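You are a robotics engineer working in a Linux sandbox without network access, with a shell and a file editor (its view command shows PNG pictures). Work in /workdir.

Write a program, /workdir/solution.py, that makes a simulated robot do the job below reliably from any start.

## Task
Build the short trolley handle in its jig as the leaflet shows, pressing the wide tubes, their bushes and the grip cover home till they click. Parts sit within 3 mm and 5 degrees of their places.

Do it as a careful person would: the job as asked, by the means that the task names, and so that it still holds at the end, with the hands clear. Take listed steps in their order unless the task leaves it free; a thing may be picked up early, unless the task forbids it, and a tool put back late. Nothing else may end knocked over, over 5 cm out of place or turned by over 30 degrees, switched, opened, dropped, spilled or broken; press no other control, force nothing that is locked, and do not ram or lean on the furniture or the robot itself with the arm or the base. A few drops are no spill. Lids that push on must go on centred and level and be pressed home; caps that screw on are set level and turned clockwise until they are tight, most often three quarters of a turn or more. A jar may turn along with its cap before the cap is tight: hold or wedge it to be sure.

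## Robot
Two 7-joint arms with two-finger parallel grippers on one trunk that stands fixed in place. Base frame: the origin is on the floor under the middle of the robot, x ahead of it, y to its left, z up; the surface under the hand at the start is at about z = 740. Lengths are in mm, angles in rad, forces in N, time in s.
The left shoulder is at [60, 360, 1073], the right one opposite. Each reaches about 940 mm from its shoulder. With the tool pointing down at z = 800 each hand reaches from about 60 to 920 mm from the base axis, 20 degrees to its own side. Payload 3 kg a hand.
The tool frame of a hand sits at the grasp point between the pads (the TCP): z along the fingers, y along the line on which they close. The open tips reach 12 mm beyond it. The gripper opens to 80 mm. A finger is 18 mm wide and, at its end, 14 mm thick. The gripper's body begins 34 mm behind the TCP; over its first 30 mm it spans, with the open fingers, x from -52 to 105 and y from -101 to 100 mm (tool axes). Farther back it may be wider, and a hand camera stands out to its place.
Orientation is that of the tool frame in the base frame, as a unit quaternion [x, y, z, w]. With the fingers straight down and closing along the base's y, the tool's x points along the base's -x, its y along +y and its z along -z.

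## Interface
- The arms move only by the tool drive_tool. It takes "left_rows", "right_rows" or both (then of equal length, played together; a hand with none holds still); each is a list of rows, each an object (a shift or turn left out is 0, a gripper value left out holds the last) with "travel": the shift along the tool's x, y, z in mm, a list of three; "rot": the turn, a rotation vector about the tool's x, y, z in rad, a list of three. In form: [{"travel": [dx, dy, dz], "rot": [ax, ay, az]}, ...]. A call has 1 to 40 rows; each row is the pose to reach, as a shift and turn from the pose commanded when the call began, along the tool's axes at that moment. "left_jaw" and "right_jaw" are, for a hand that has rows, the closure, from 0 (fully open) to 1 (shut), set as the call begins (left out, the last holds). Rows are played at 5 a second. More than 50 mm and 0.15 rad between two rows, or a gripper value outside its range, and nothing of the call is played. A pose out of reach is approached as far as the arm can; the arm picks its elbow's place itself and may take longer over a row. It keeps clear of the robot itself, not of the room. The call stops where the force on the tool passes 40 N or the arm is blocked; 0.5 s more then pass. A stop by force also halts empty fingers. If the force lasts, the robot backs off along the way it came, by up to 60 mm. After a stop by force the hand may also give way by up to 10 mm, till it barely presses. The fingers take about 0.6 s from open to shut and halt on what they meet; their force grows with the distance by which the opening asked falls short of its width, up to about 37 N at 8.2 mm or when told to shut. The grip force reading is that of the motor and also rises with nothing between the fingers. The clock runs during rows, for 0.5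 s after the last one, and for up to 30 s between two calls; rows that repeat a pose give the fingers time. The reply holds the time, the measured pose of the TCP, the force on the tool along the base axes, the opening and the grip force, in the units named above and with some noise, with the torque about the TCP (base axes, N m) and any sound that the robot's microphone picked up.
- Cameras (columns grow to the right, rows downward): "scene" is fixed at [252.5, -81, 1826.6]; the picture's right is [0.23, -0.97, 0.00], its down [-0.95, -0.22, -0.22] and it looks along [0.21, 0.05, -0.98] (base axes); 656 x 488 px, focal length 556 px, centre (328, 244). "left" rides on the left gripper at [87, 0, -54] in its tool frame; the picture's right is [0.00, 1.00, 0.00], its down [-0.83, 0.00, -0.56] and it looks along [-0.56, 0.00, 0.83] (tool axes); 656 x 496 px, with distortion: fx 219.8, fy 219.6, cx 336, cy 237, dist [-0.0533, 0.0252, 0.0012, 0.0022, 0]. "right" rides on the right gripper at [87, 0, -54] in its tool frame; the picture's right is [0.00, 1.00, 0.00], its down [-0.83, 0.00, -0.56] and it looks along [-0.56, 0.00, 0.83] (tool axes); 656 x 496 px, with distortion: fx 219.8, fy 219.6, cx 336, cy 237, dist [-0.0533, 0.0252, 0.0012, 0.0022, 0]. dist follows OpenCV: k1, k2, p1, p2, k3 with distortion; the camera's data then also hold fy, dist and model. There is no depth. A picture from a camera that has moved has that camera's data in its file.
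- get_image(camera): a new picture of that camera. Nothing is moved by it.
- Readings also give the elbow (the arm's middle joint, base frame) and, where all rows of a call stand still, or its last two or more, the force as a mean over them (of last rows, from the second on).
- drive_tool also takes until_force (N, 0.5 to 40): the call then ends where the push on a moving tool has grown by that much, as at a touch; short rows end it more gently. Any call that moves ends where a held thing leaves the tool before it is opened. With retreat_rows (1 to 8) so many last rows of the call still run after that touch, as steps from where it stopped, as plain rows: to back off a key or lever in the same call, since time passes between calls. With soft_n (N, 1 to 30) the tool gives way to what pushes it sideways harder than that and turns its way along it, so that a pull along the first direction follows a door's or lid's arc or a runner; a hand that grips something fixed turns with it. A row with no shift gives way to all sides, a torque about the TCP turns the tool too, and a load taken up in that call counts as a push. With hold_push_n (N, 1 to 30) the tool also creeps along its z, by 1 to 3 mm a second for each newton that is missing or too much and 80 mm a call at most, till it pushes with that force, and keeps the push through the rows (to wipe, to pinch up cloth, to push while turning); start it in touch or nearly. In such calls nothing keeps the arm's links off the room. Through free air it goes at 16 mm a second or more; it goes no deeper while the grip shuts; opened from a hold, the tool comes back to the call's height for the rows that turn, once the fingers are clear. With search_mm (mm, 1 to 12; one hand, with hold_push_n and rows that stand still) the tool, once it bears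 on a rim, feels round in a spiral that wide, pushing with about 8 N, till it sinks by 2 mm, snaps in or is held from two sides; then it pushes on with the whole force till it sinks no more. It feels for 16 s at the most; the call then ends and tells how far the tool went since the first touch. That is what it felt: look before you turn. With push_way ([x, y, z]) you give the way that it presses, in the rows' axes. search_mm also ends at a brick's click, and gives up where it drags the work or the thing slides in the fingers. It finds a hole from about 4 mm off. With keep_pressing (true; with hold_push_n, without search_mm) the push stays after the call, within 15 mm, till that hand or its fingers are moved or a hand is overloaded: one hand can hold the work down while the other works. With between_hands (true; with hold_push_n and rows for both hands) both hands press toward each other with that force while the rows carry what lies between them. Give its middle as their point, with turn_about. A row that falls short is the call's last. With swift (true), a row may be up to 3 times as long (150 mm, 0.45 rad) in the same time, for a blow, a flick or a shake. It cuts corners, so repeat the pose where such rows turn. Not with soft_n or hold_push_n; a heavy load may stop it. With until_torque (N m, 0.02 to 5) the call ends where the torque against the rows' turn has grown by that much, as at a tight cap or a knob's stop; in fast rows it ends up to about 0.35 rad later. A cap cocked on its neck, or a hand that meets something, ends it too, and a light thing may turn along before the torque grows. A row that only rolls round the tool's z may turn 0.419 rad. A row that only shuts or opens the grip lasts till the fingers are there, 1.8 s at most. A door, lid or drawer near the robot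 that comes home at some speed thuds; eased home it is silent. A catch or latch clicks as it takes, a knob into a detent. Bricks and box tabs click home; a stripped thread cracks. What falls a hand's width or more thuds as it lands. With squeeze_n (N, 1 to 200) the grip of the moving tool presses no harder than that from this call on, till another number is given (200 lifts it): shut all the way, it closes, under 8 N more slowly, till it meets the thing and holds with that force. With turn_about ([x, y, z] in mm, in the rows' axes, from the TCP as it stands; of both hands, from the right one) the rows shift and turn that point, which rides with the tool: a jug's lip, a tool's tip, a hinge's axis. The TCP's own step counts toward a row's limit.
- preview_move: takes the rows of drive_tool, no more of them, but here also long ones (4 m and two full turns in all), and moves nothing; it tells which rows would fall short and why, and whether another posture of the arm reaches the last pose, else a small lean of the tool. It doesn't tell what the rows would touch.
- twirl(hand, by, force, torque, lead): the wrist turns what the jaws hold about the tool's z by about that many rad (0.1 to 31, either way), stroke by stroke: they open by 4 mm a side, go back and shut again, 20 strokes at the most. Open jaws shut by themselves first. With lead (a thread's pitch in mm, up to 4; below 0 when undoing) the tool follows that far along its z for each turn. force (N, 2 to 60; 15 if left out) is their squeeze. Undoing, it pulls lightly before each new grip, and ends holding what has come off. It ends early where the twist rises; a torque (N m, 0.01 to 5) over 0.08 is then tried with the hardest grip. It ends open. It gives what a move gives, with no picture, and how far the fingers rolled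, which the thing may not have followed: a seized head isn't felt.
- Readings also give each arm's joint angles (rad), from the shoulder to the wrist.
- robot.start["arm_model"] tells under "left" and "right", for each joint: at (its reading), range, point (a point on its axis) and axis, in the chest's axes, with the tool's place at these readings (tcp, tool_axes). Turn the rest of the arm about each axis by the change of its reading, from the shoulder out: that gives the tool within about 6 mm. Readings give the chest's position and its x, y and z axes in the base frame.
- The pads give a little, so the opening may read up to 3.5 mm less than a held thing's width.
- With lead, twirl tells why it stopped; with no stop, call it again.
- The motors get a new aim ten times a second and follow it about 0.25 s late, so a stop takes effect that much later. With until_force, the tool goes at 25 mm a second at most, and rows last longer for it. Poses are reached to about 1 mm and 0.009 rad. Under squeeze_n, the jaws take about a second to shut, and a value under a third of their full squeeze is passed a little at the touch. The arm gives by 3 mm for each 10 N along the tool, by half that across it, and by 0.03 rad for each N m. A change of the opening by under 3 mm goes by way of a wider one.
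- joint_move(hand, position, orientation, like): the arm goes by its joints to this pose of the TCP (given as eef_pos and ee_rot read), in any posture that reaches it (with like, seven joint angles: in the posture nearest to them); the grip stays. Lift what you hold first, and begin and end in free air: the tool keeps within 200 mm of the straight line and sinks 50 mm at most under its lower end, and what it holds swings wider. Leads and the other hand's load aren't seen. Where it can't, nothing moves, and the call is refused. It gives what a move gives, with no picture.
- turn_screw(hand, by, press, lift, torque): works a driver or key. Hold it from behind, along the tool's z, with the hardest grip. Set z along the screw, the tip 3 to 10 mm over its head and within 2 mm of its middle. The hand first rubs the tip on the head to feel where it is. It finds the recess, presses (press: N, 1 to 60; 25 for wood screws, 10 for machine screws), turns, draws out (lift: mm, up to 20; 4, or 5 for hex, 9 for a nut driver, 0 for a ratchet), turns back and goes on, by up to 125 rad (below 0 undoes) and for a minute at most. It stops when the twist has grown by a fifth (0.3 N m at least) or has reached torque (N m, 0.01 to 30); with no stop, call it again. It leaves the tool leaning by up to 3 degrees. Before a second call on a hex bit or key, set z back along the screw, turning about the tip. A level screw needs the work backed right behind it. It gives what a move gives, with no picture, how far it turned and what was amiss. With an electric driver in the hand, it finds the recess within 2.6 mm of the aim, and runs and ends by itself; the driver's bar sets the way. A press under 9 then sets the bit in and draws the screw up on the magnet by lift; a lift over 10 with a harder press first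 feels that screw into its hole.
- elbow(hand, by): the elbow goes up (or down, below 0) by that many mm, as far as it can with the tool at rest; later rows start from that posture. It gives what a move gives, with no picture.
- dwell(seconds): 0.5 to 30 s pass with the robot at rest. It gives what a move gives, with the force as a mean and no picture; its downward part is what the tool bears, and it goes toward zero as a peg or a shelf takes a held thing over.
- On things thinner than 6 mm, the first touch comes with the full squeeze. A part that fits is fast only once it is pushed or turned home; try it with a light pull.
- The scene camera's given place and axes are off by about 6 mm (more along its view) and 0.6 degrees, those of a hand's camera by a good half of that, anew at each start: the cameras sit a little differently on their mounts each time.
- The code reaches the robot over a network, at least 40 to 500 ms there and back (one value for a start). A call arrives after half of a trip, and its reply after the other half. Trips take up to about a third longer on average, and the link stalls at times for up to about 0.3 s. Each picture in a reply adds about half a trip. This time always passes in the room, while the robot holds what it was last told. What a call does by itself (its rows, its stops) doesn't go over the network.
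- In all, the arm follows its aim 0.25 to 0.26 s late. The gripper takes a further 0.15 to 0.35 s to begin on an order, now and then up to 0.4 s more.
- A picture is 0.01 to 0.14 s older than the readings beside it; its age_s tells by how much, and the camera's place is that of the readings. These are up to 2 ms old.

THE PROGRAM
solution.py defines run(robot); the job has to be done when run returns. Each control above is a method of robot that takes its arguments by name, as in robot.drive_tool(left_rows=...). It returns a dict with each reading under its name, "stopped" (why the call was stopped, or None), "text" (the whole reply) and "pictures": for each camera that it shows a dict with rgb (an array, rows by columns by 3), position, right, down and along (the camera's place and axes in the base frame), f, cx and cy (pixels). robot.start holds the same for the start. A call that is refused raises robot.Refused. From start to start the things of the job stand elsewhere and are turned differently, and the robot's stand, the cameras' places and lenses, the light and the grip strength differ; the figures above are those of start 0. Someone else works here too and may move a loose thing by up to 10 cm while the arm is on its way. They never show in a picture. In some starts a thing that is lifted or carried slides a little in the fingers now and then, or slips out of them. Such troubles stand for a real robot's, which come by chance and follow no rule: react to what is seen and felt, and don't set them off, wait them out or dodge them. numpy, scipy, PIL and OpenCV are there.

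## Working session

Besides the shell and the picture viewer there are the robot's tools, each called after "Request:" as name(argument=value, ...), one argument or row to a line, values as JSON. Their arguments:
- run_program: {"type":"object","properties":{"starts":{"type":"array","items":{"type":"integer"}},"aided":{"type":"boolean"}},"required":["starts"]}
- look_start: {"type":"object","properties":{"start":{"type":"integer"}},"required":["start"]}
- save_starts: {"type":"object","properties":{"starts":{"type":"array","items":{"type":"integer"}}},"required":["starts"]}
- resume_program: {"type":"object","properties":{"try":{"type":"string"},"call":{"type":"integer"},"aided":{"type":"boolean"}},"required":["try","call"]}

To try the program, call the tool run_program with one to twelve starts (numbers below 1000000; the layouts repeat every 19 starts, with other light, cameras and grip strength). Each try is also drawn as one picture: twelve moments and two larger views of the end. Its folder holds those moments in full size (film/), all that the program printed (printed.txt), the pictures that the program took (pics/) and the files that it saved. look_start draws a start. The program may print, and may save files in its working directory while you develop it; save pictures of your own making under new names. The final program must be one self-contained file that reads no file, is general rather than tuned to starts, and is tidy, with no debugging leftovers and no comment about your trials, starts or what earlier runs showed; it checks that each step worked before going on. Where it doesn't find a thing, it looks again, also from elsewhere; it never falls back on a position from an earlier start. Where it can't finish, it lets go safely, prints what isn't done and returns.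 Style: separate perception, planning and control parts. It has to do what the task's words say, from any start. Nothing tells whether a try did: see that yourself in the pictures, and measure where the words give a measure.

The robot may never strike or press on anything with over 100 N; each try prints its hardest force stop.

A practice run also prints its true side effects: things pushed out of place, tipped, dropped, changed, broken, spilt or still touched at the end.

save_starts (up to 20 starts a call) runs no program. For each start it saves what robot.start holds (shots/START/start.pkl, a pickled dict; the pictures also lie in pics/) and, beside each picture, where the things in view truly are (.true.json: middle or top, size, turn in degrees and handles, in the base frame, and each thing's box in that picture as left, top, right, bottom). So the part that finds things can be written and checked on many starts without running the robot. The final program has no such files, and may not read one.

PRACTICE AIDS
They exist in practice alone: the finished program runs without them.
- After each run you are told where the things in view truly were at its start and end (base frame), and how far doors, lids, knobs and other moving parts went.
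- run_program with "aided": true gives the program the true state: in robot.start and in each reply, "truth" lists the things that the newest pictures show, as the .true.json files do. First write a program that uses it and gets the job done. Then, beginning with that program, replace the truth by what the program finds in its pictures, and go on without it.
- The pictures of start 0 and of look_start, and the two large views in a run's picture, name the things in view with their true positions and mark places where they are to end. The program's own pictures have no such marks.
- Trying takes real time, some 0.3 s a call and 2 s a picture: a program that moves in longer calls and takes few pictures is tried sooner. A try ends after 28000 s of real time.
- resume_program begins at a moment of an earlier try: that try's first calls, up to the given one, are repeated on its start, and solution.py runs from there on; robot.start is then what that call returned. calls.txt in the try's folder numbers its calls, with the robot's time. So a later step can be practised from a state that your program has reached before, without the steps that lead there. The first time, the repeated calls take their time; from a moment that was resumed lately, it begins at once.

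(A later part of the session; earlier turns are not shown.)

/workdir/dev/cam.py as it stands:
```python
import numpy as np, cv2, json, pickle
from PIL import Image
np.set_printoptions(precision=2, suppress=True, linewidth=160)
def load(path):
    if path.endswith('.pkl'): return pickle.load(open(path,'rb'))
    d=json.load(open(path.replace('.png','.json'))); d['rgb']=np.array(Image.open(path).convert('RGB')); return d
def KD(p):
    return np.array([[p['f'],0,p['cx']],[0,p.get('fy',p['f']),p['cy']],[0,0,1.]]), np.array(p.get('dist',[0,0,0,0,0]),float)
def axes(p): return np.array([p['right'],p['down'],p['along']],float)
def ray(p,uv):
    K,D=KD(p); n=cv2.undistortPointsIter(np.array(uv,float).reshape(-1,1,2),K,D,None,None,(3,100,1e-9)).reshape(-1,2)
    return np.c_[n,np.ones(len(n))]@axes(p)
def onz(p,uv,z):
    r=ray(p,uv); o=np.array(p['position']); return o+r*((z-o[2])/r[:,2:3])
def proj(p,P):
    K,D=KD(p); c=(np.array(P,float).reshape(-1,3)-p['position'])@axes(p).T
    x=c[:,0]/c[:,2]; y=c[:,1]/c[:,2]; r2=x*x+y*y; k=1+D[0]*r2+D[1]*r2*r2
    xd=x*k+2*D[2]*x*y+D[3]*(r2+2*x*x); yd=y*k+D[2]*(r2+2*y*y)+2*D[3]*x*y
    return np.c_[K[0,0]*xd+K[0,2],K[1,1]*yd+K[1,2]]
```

```bash
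cd /workdir; cat > dev/mont.py <<'E'
import sys; sys.path.insert(0,'/workdir/dev')
from cam import *
import argparse
a=argparse.ArgumentParser(); a.add_argument('dir'); a.add_argument('names',nargs='+'); a.add_argument('-g',type=float,default=1); a.add_argument('-s',type=float,default=1.5); a.add_argument('-c',type=int,default=2); a.add_argument('-b',default='0,0,656,400'); a.add_argument('-o',default='/workdir/pics/m.png')
a=a.parse_args(); x0,y0,x1,y1=map(int,a.b.split(','))
ims=[]
for n in a.names:
    im=(np.array(Image.open(f'{a.dir}/{n}').convert('RGB')) if n.endswith(('.png','.jpg')) else load(f'{a.dir}/v_{n}.pkl')['rgb'])[y0:y1,x0:x1]
    im=(255*(im/255.)**a.g).astype(np.uint8)
    im=cv2.resize(im,None,fx=a.s,fy=a.s,interpolation=cv2.INTER_CUBIC); cv2.putText(im,n,(5,20),0,.7,(255,255,0),2); ims.append(im)
H=max(i.shape[0] for i in ims); W=max(i.shape[1] for i in ims)
ims=[np.pad(i,((0,H-i.shape[0]),(0,W-i.shape[1]),(0,0))) for i in ims]
while len(ims)%a.c: ims.append(ims[0]*0)
Image.fromarray(np.vstack([np.hstack(ims[i:i+a.c]) for i in range(0,len(ims),a.c)])).save(a.o)
E
mkdir -p keep/geo; cp runs/006_start3/v_*.pkl keep/geo/; python3 dev/mont.py keep/geo shell0 shell1 shell2 shell3 shell4 shell5 -g 0.5 -b 0,0,656,300
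```

```text
(no output)
```

View /workdir/pics/m.png

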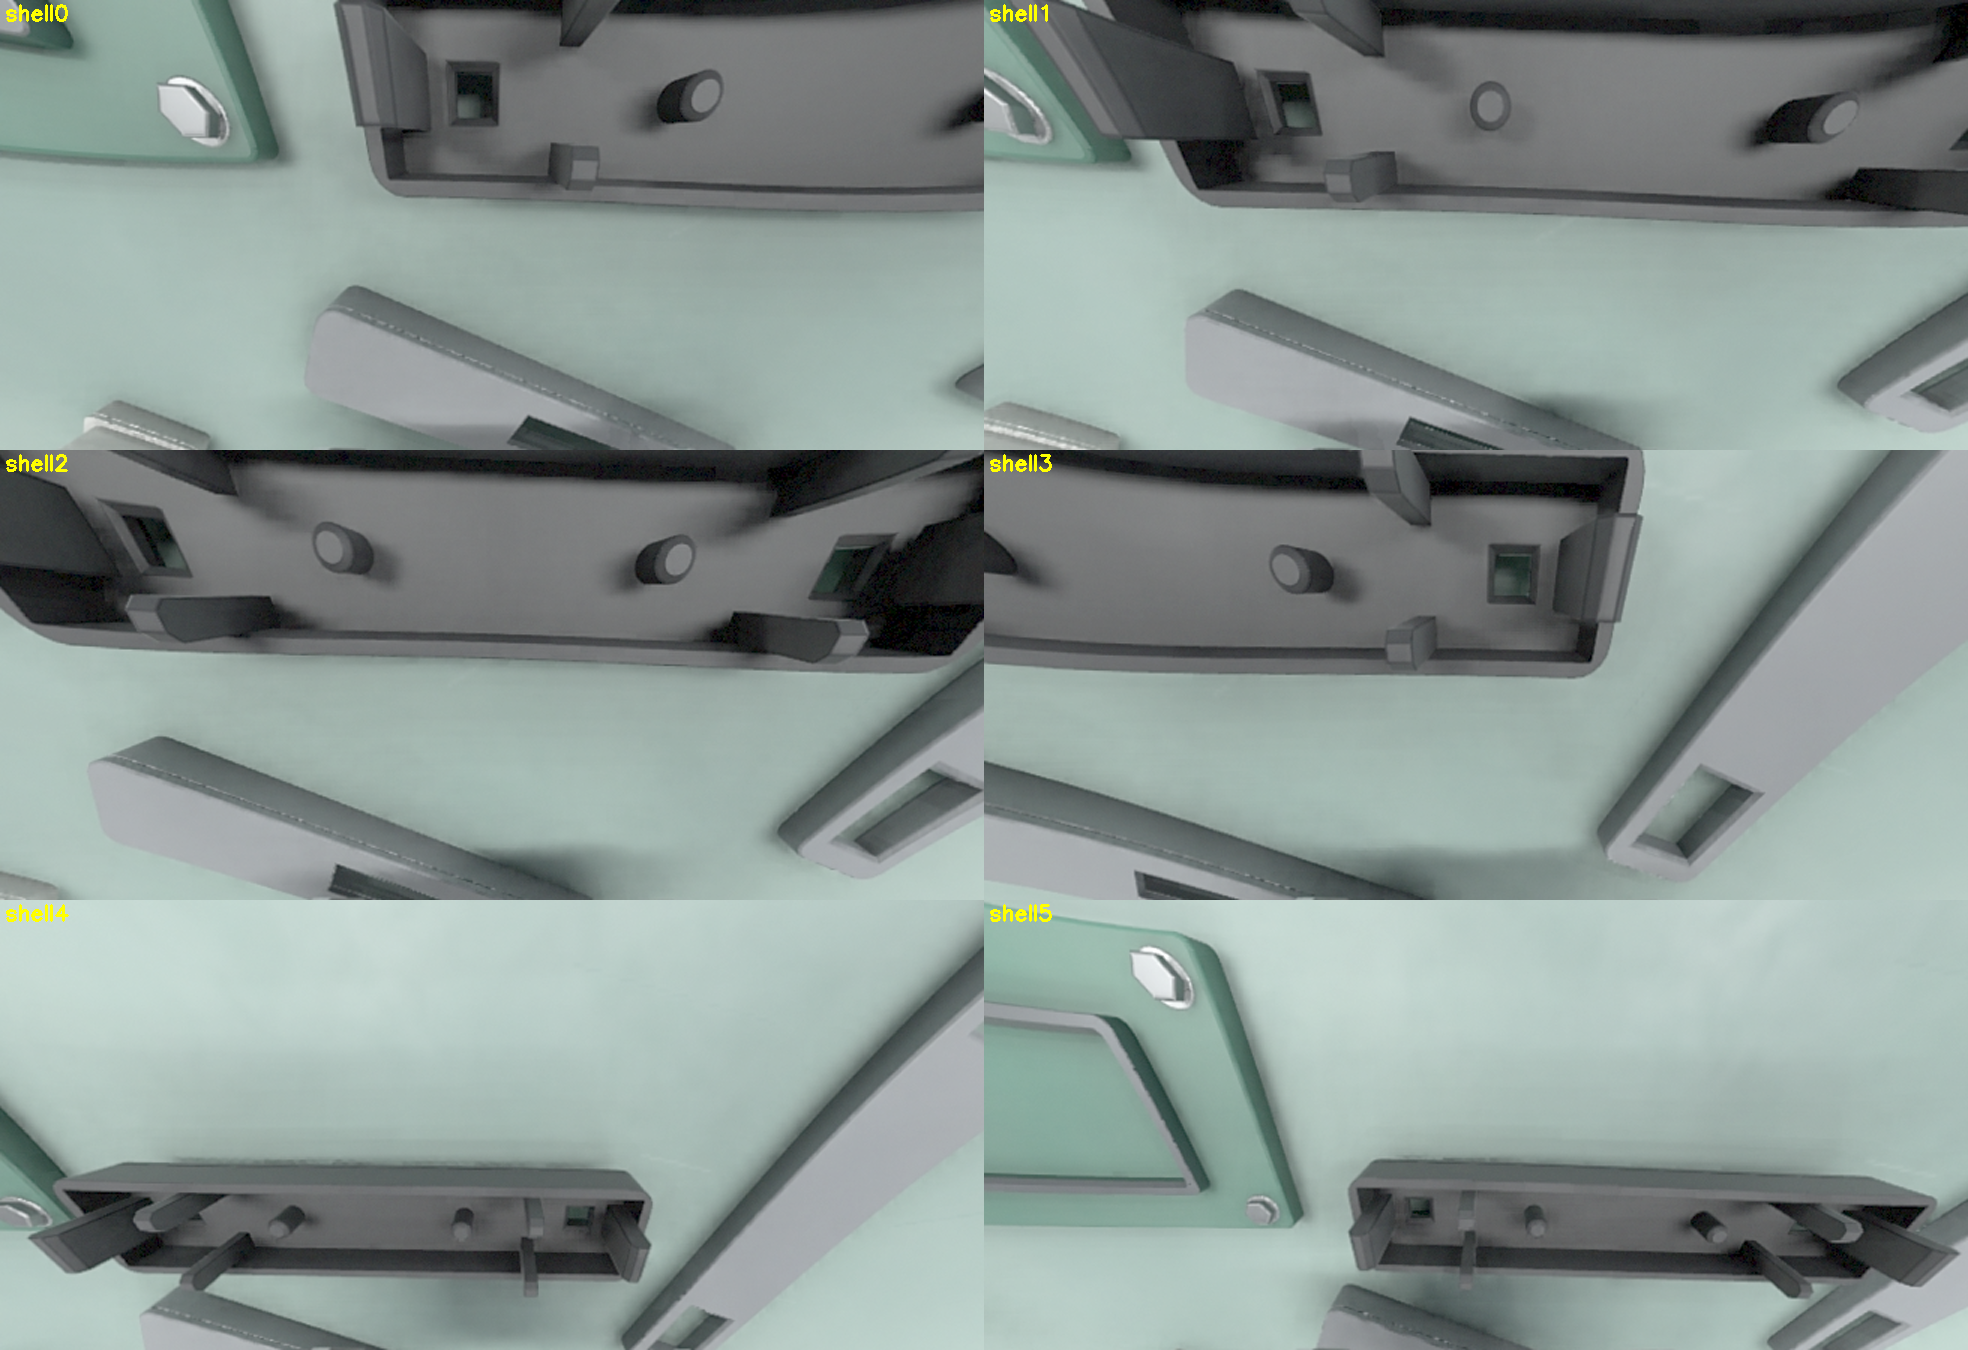

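```bash
cd /workdir; python3 dev/mont.py keep/geo jig0 jig1 foot0 foot1 foot3 bezel0 cover0 cover1 -g 0.6 -b 0,0,656,300;  python3 dev/mont.py keep/geo bush0 bush1 bush2 bar0 bar1 sstand0 spring0 spring1 -g 0.9 -b 130,0,530,260 -s 2.4 -o pics/m2.png -c 2; python3 dev/mont.py keep/geo tube0 stand0 stand1 stand2 stand3 stand4 -g 0.7 -b 130,0,530,260 -s 2.4 -o pics/m3.png
```

```text
(no output)
```

View /workdir/pics/m.png

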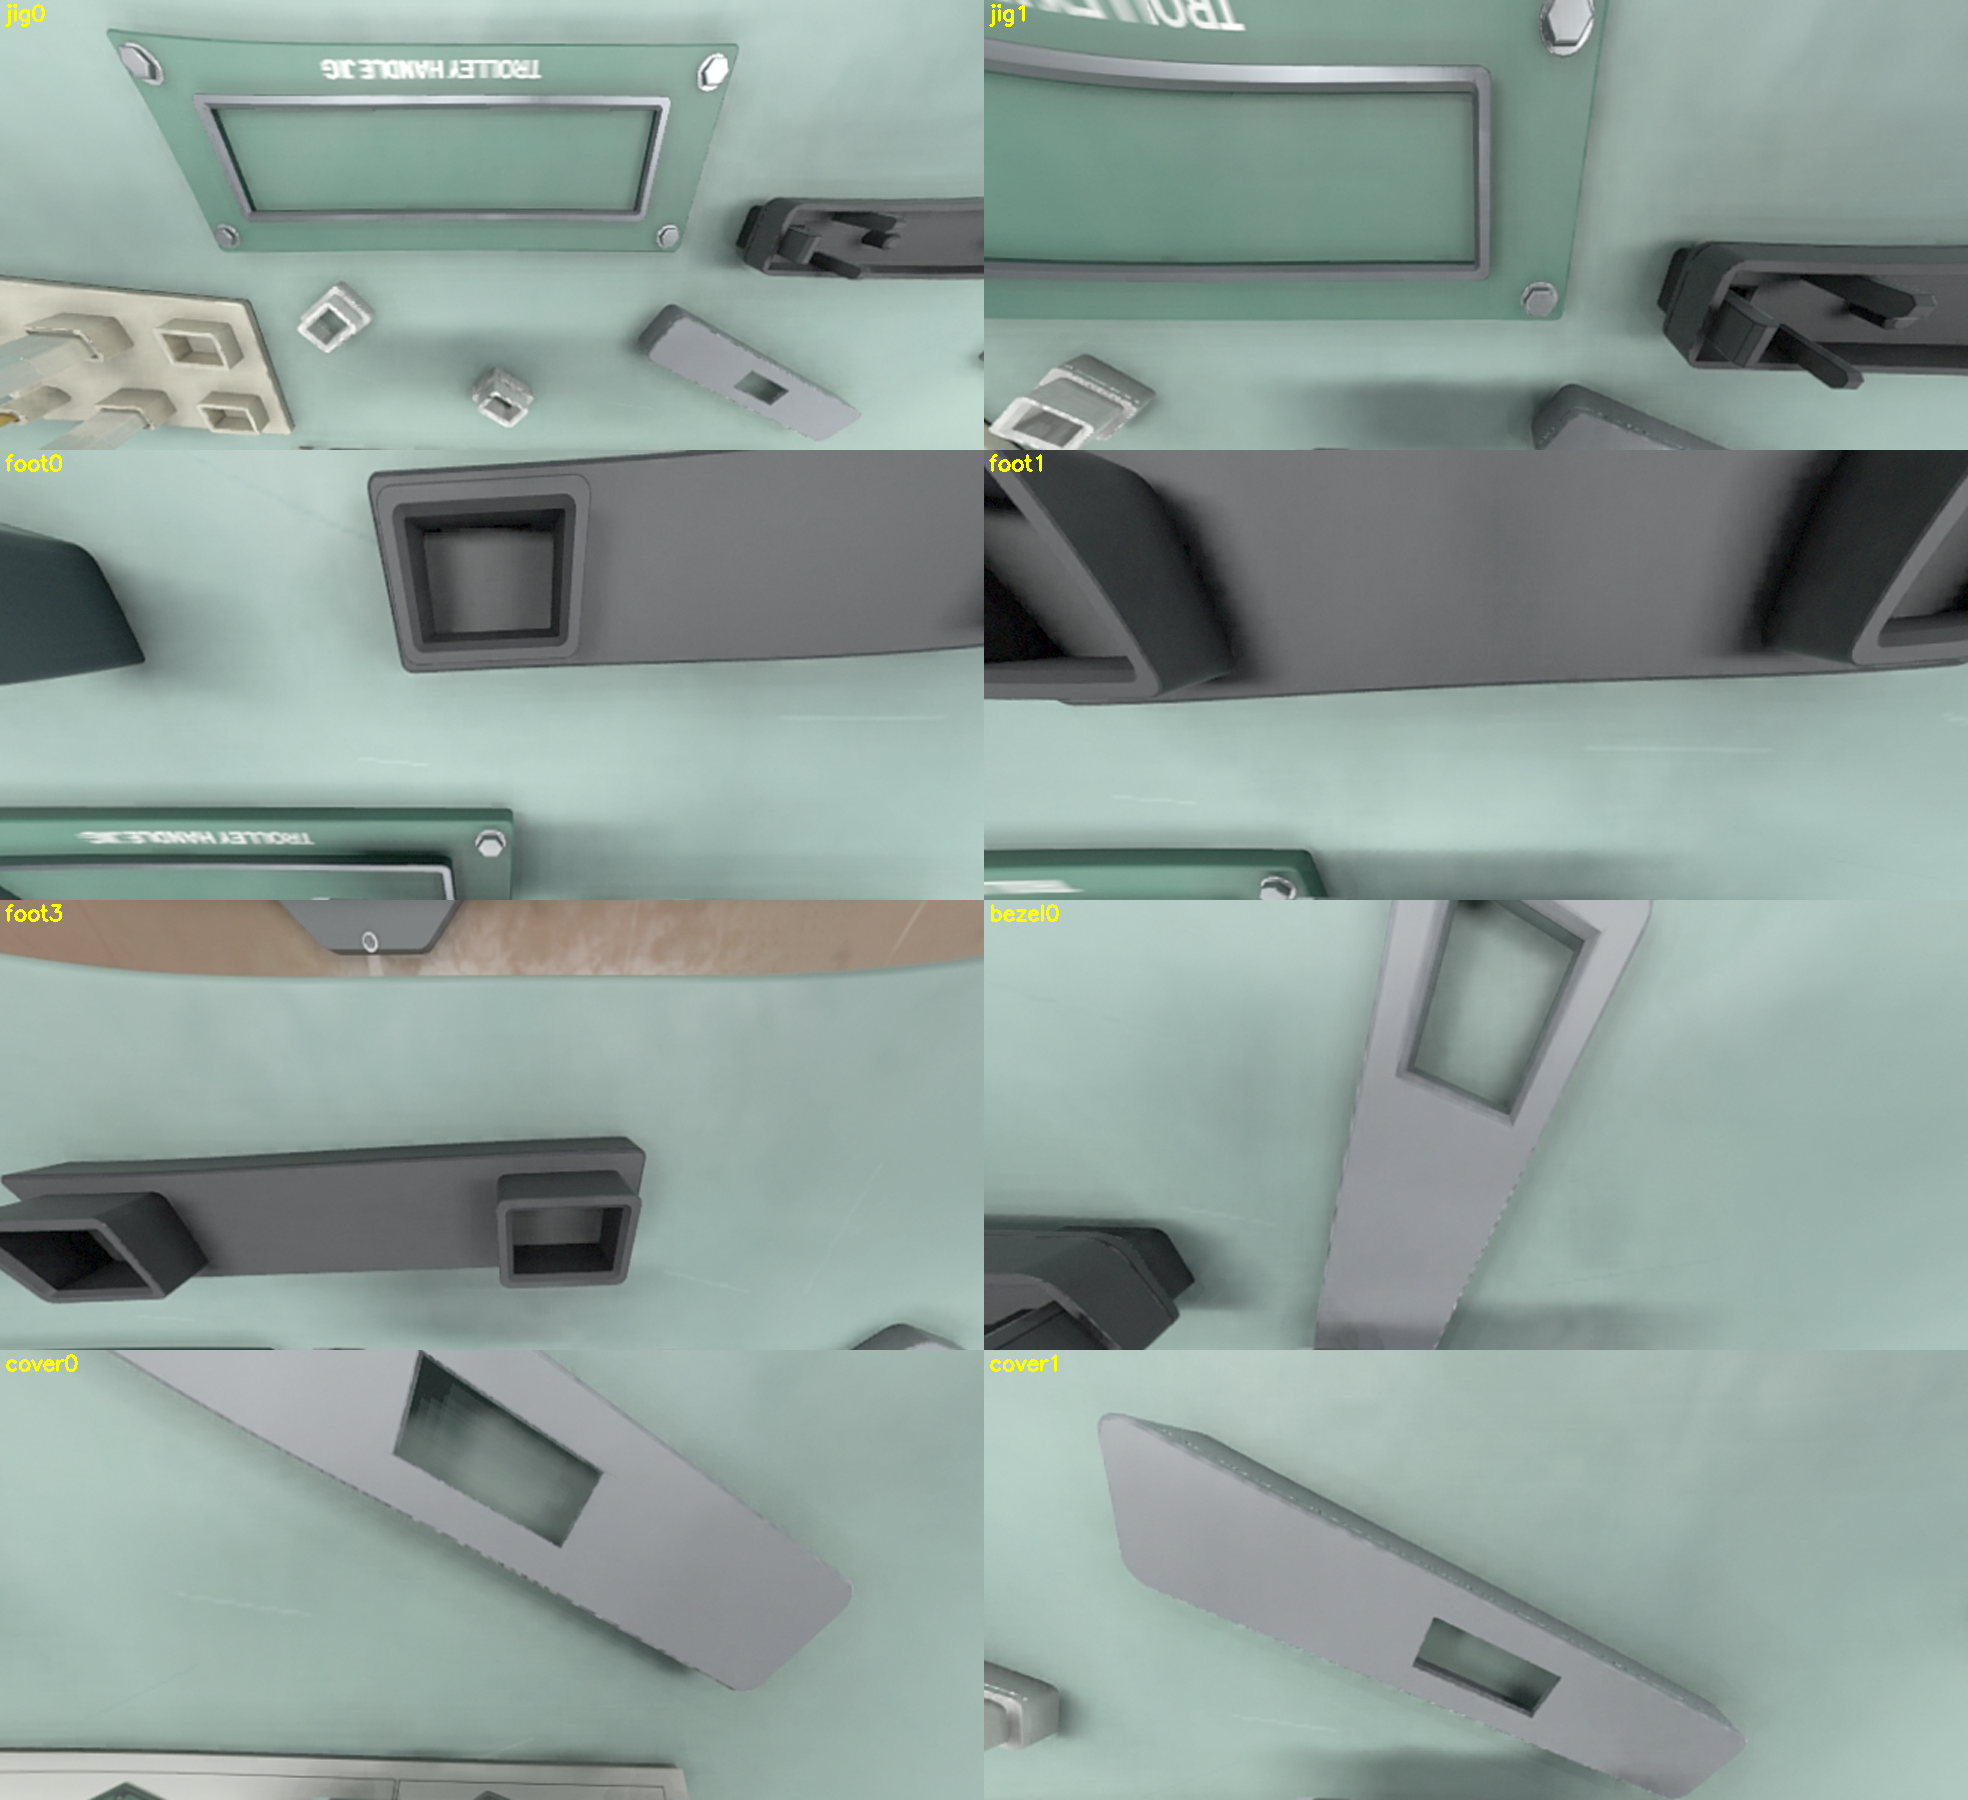

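View /workdir/pics/m2.png

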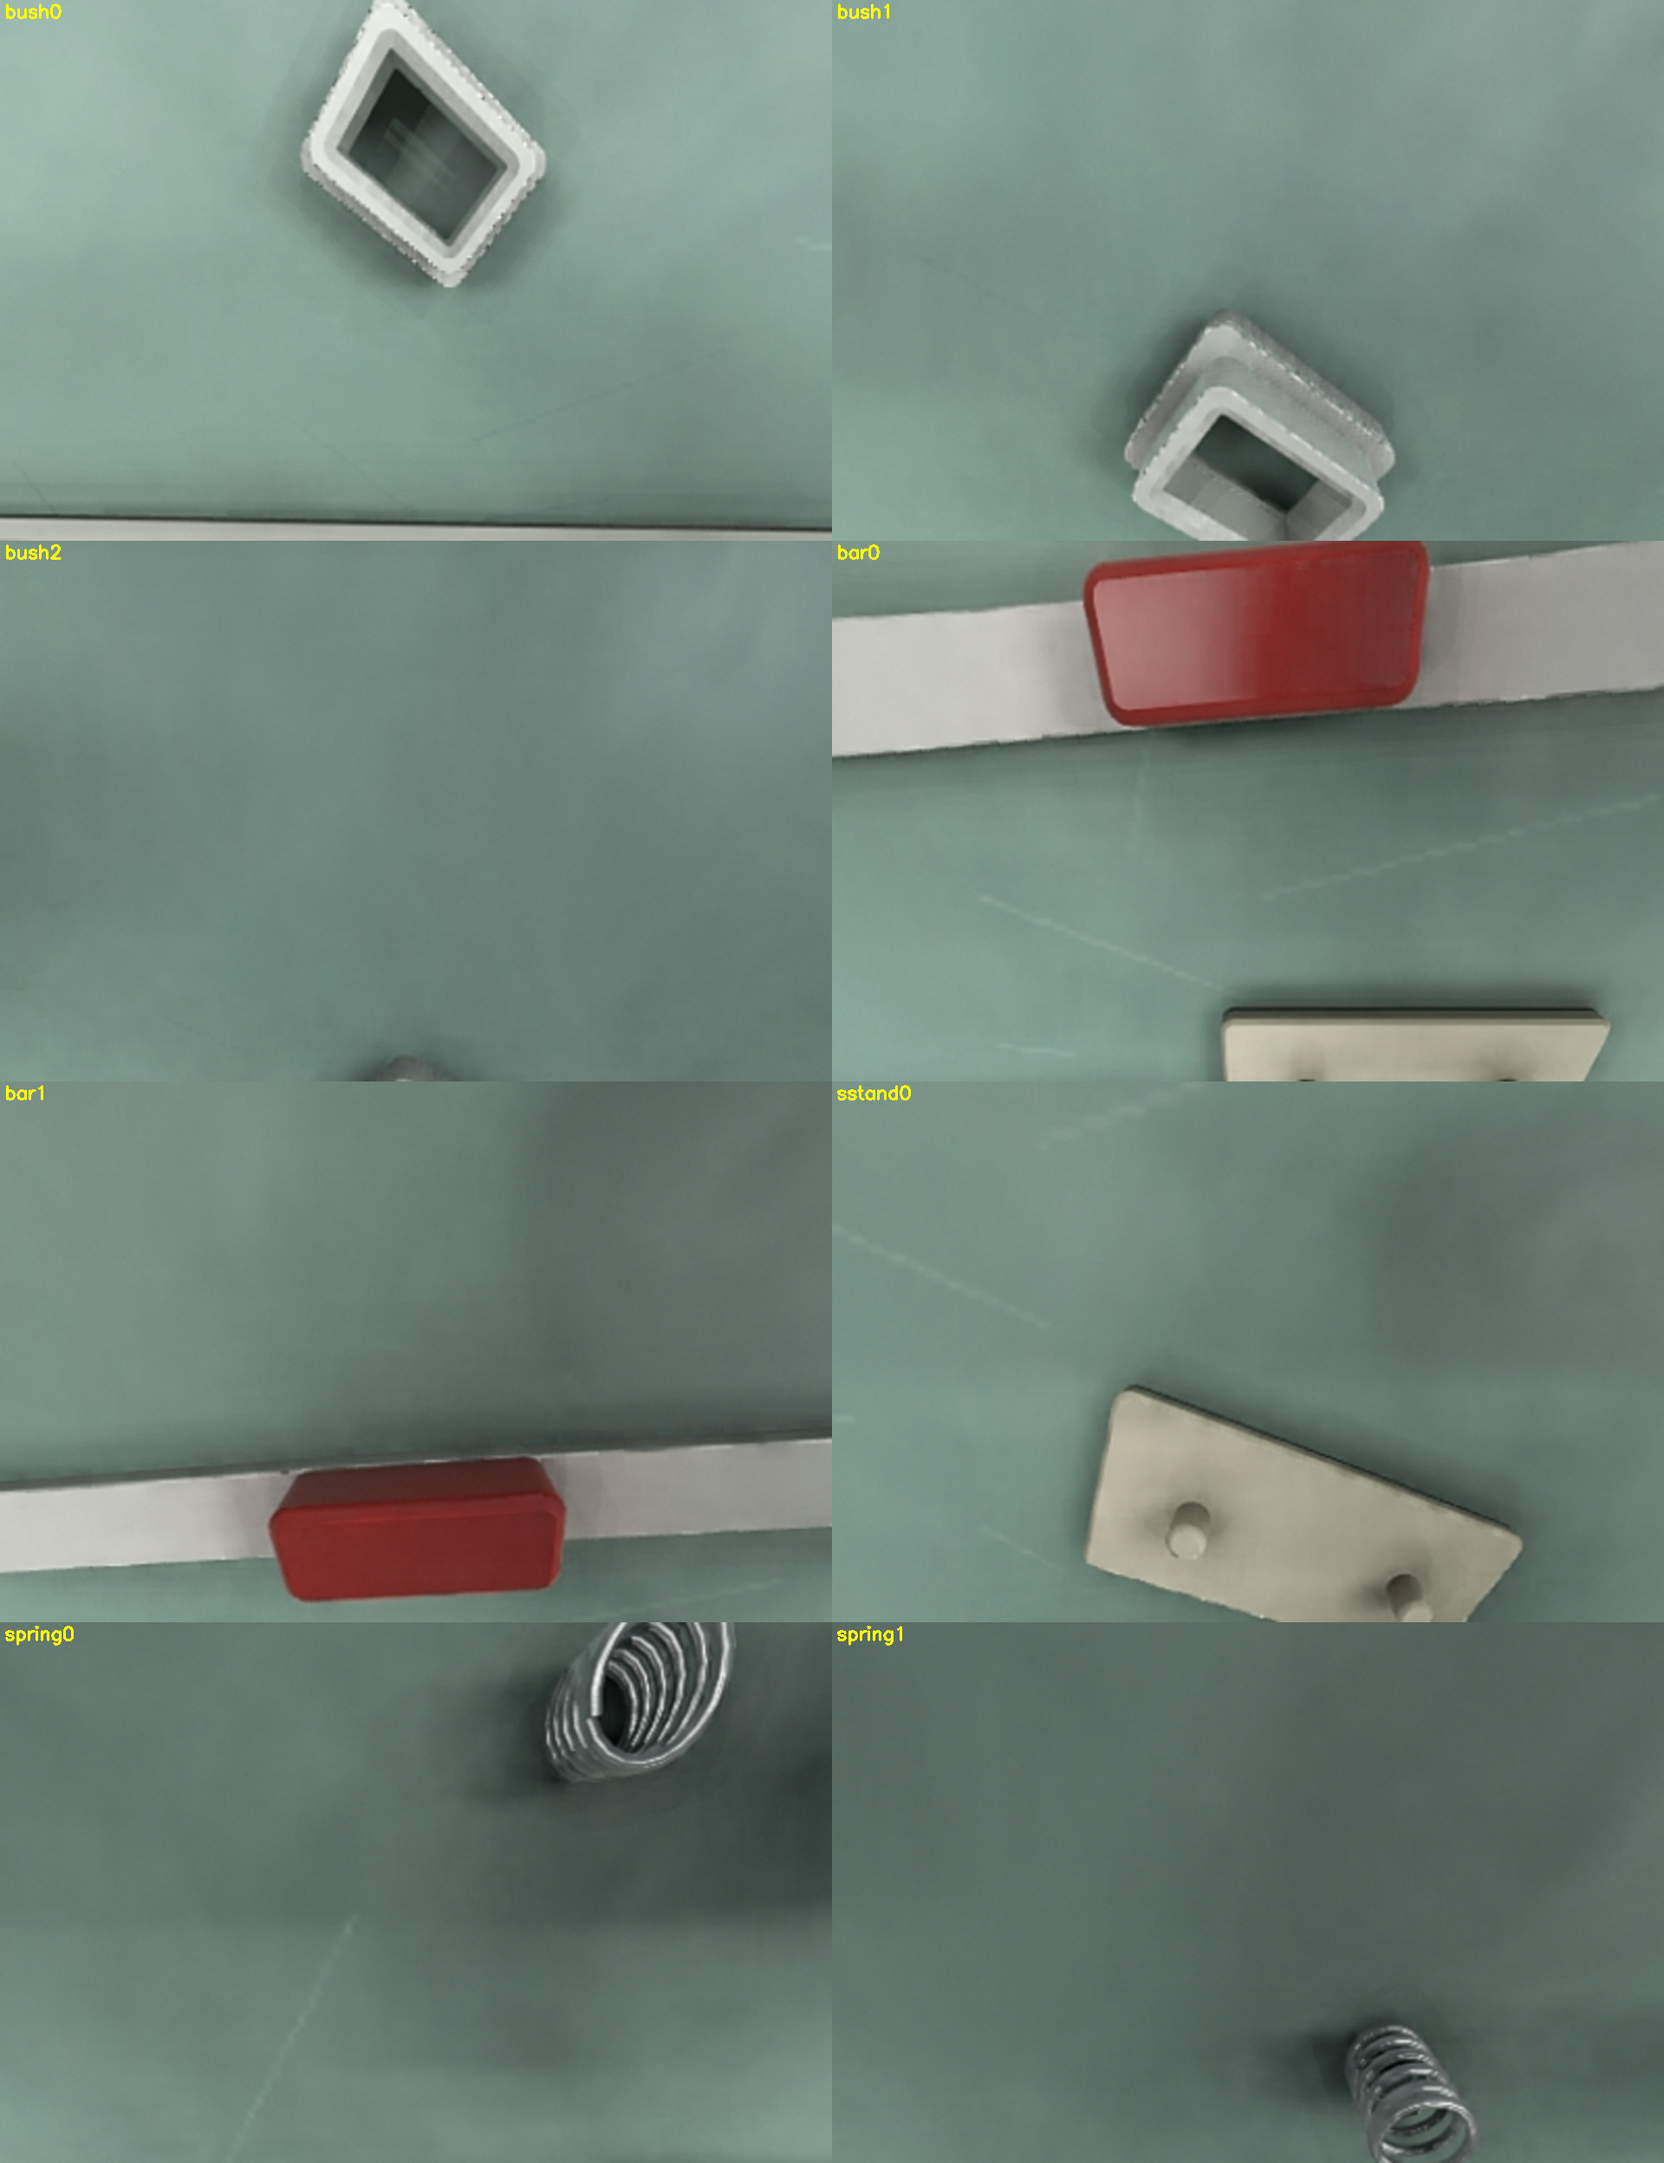

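View /workdir/pics/m3.png

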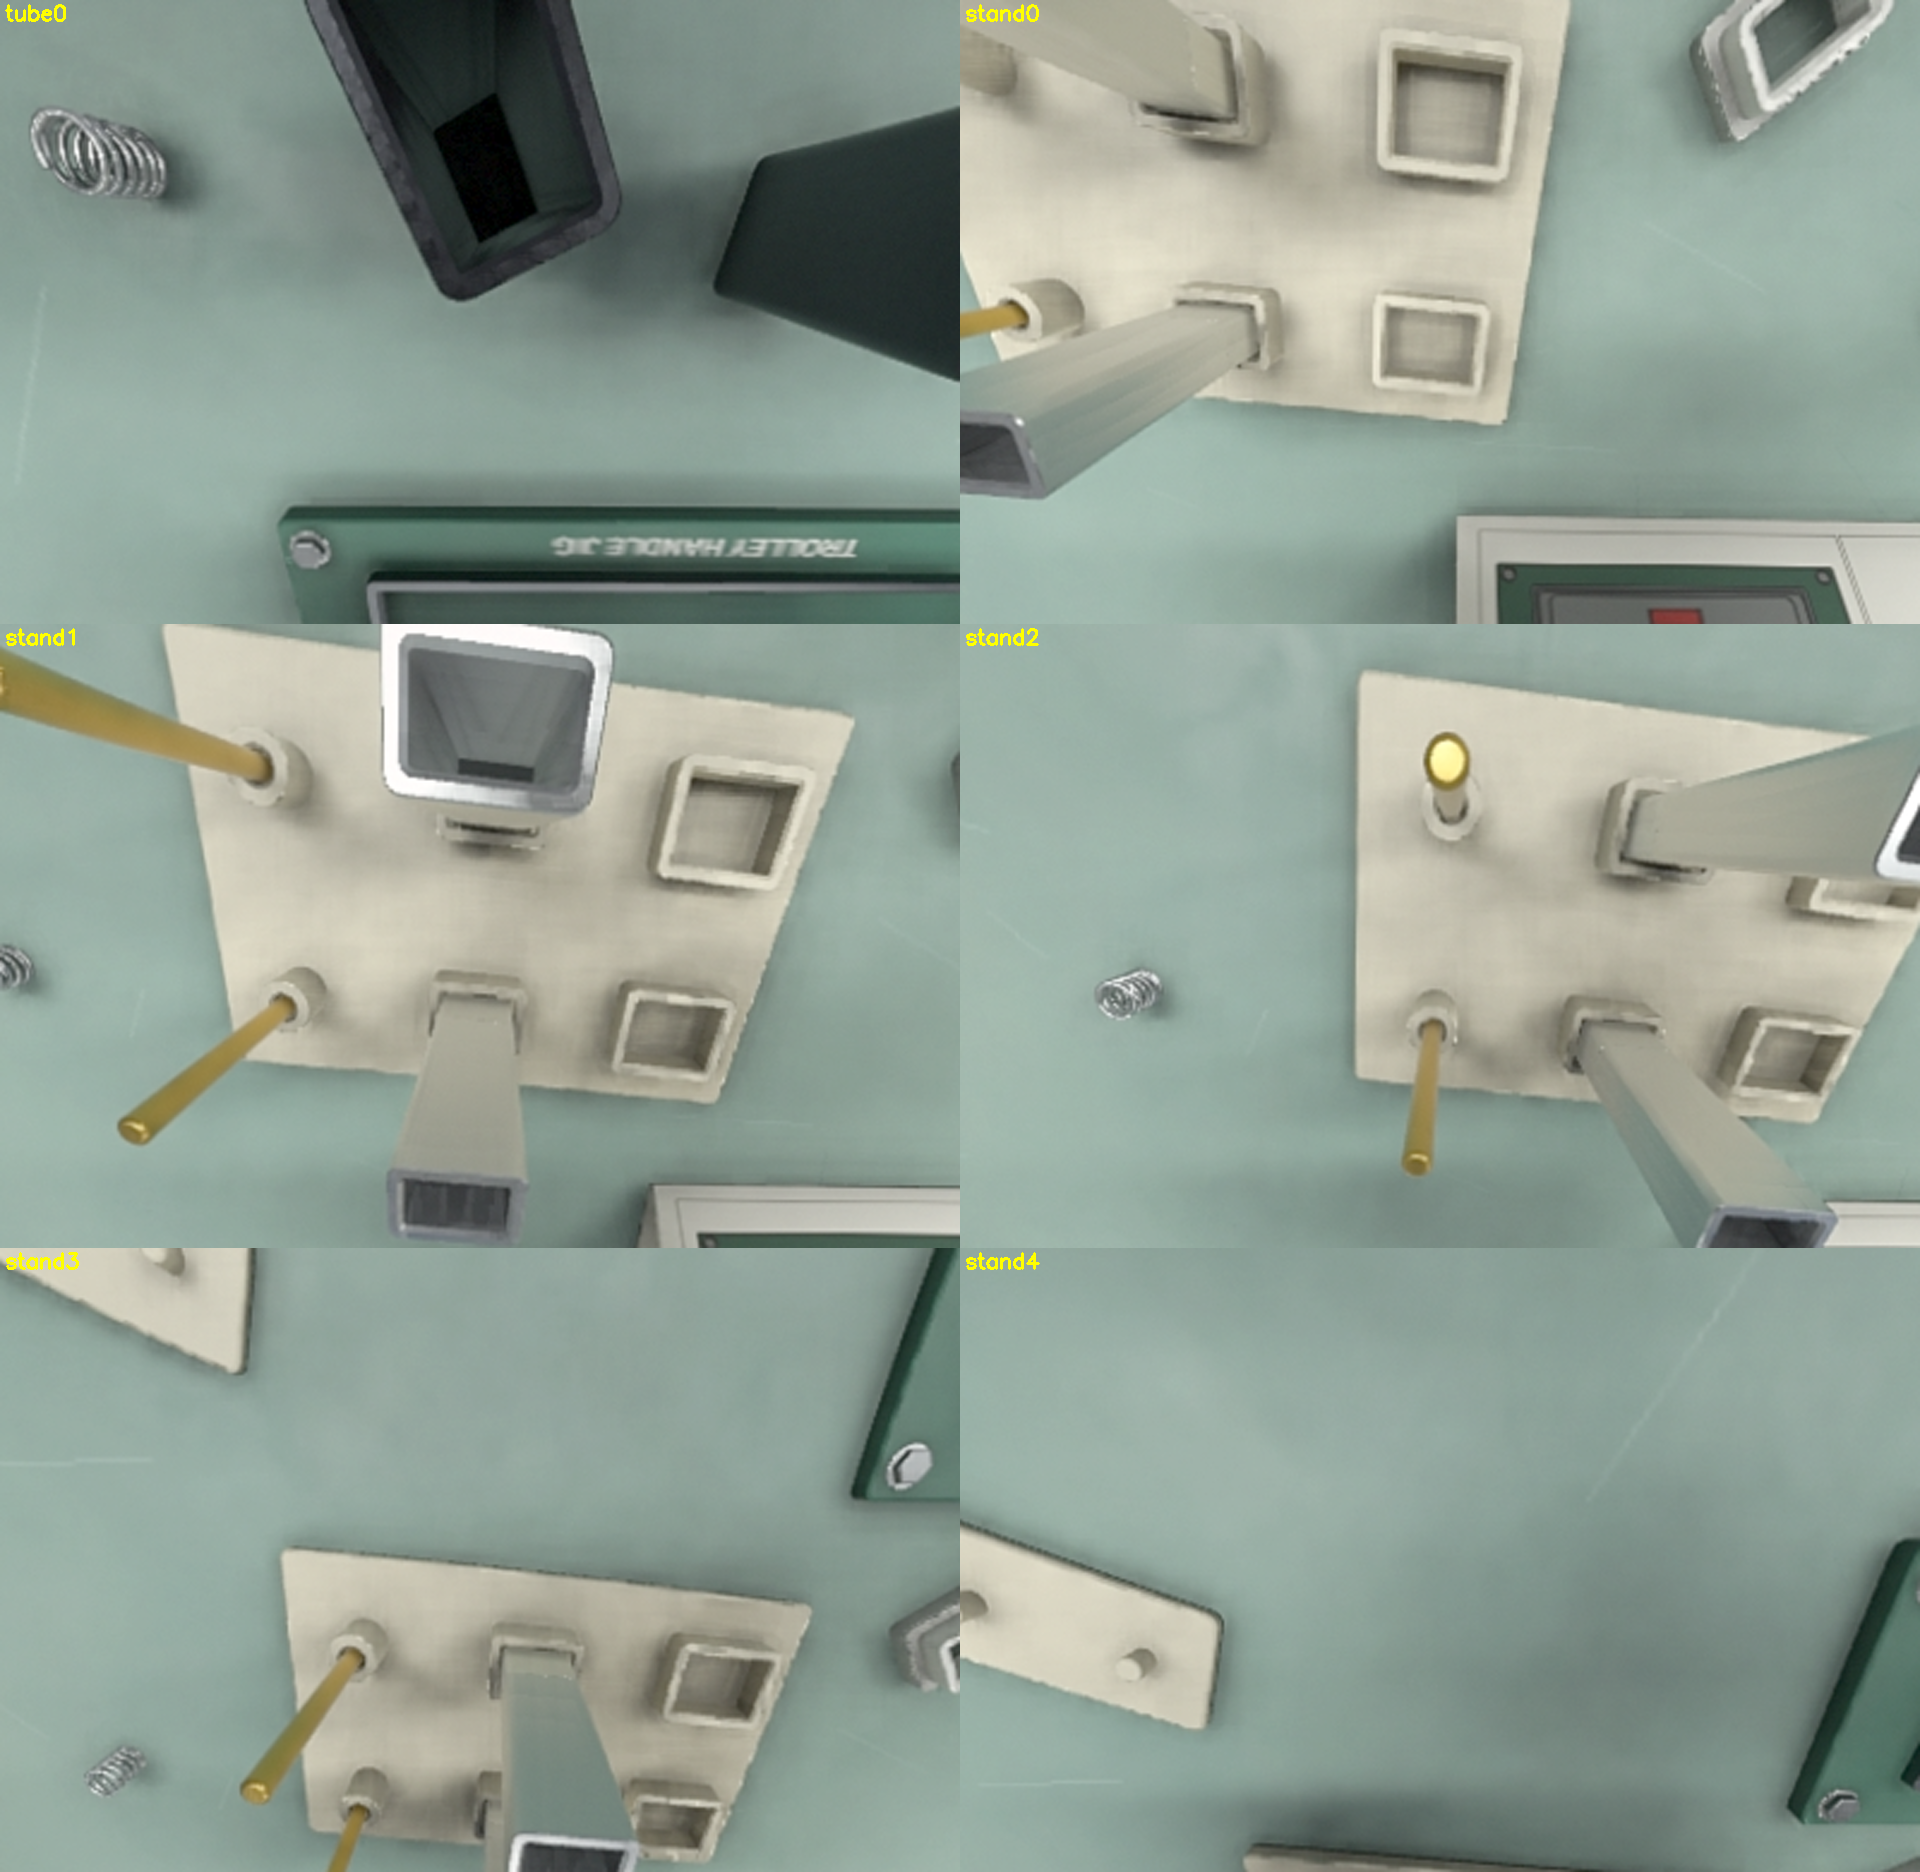

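```bash
cd /workdir; cat > dev/t1.py <<'E'
import sys; sys.path.insert(0,'dev')
from cam import *
import glob
from scipy.spatial.transform import Rotation as Rot
for f in sorted(glob.glob('keep/geo/v_*.pkl')):
    p=load(f); tp,tR=p['tool']; A=axes(p).T
    print(f[11:],p['cam'],tR.T@(p['position']-tp),np.degrees(Rot.from_matrix(tR.T@A).as_euler('zyx')),p['age_s'])
def ortho(n,c,yaw,z,w,h,s,g=0.6):
    p=load(f'keep/geo/v_{n}.pkl'); a=np.radians(yaw)
    X,Y=np.meshgrid(np.arange(-w,w,1/s),np.arange(-h,h,1/s))
    P=np.c_[c[0]+X.ravel()*np.cos(a)-Y.ravel()*np.sin(a),c[1]+X.ravel()*np.sin(a)+Y.ravel()*np.cos(a),np.full(X.size,740+z)]
    uv=proj(p,P).reshape(*X.shape,2).astype(np.float32)
    im=cv2.remap((255*(p['rgb']/255.)**g).astype(np.uint8),uv[...,0],uv[...,1],cv2.INTER_CUBIC)
    for x in range(-w//10*10,w,10):
        for y in range(-h//10*10,h,10):
            cv2.circle(im,(int((x+w)*s),int((y+h)*s)),2 if x%50 or y%50 else 4,(255,0,0),-1)
    return im
Image.fromarray(np.vstack([ortho('jig0',(530,30),90,8,130,55,7),ortho('foot3',(414,187),92,34,130,30,7),ortho('shell4',(567,246),89,25,130,30,7),ortho('bar1',(420,-384),94,4,130,20,7),ortho('stand1',(657,-226),84,8,130,70,7)])).save('pics/m.png')
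E
python3 dev/t1.py
```

```text
bar0.pkl right [ 85.51  -0.2  -52.63] [ 89.97 -34.24   0.1 ] 0.038
bar1.pkl right [ 85.79   0.1  -52.87] [ 89.96 -34.19   0.08] 0.033
bezel0.pkl left [ 86.08  -1.21 -52.7 ] [ 89.96 -34.19   0.19] 0.041
bezel1.pkl left [ 85.91  -1.22 -52.66] [ 89.93 -34.32   0.12] 0.046
bush0.pkl left [ 86.5   -0.75 -52.1 ] [ 90.06 -34.2    0.27] 0.035
bush1.pkl left [ 86.59  -0.77 -52.64] [ 90.04 -34.13   0.14] 0.04
bush2.pkl left [ 86.2  -1.4 -52.4] [ 89.83 -34.09   0.13] 0.034
cover0.pkl left [ 86.5   -0.79 -52.  ] [ 89.88 -34.17   0.11] 0.034
cover1.pkl left [ 85.89  -0.95 -52.95] [ 90.01 -34.2    0.21] 0.029
foot0.pkl left [ 86.19  -0.97 -52.42] [ 89.94 -34.21   0.14] 0.022
foot1.pkl left [ 86.31  -1.04 -52.26] [ 89.84 -34.26   0.11] 0.027
foot2.pkl left [ 86.11  -1.06 -52.53] [ 89.87 -34.17  -0.05] 0.022
foot3.pkl left [ 85.81  -1.21 -52.66] [ 89.89 -34.1    0.08] 0.026
jig0.pkl left [ 86.51  -1.2  -51.86] [ 90.   -34.29   0.21] 0.017
jig1.pkl left [ 86.3   -0.78 -52.5 ] [ 89.84 -34.2   -0.01] 0.045
shell0.pkl left [ 86.2   -0.98 -52.43] [ 89.81 -34.23  -0.04] 0.04
shell1.pkl left [ 86.29  -0.65 -52.29] [ 89.89 -34.11  -0.  ] 0.045
shell2.pkl left [ 86.42  -1.25 -52.36] [ 89.99 -34.24   0.17] 0.033
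shell3.pkl left [ 86.    -0.81 -52.63] [ 89.97 -34.21   0.14] 0.018
shell4.pkl left [ 85.9   -1.3  -52.46] [ 89.88 -34.26   0.13] 0.032
shell5.pkl left [ 86.42  -1.49 -52.55] [ 90.14 -34.22   0.24] 0.026
spring0.pkl right [ 85.6    0.25 -52.8 ] [ 89.76 -34.22  -0.12] 0.04
spring1.pkl right [ 85.6   -0.47 -52.68] [ 89.99 -34.23   0.13] 0.035
sstand0.pkl right [ 85.91   0.29 -52.86] [ 89.96 -34.26   0.02] 0.034
stand0.pkl right [ 85.51  -0.08 -52.63] [ 89.97 -34.29   0.06] 0.034
stand1.pkl right [ 85.78   0.13 -52.89] [ 89.93 -34.18   0.11] 0.034
stand2.pkl right [ 86.     0.71 -53.  ] [ 89.96 -34.16   0.19] 0.056
stand3.pkl right [ 85.39  -0.08 -53.17] [ 89.83 -34.18  -0.05] 0.027
stand4.pkl right [ 85.89   0.   -52.97] [ 89.95 -34.14   0.08] 0.056
tube0.pkl right [ 85.6    0.24 -52.37] [ 89.91 -34.2    0.1 ] 0.029
```

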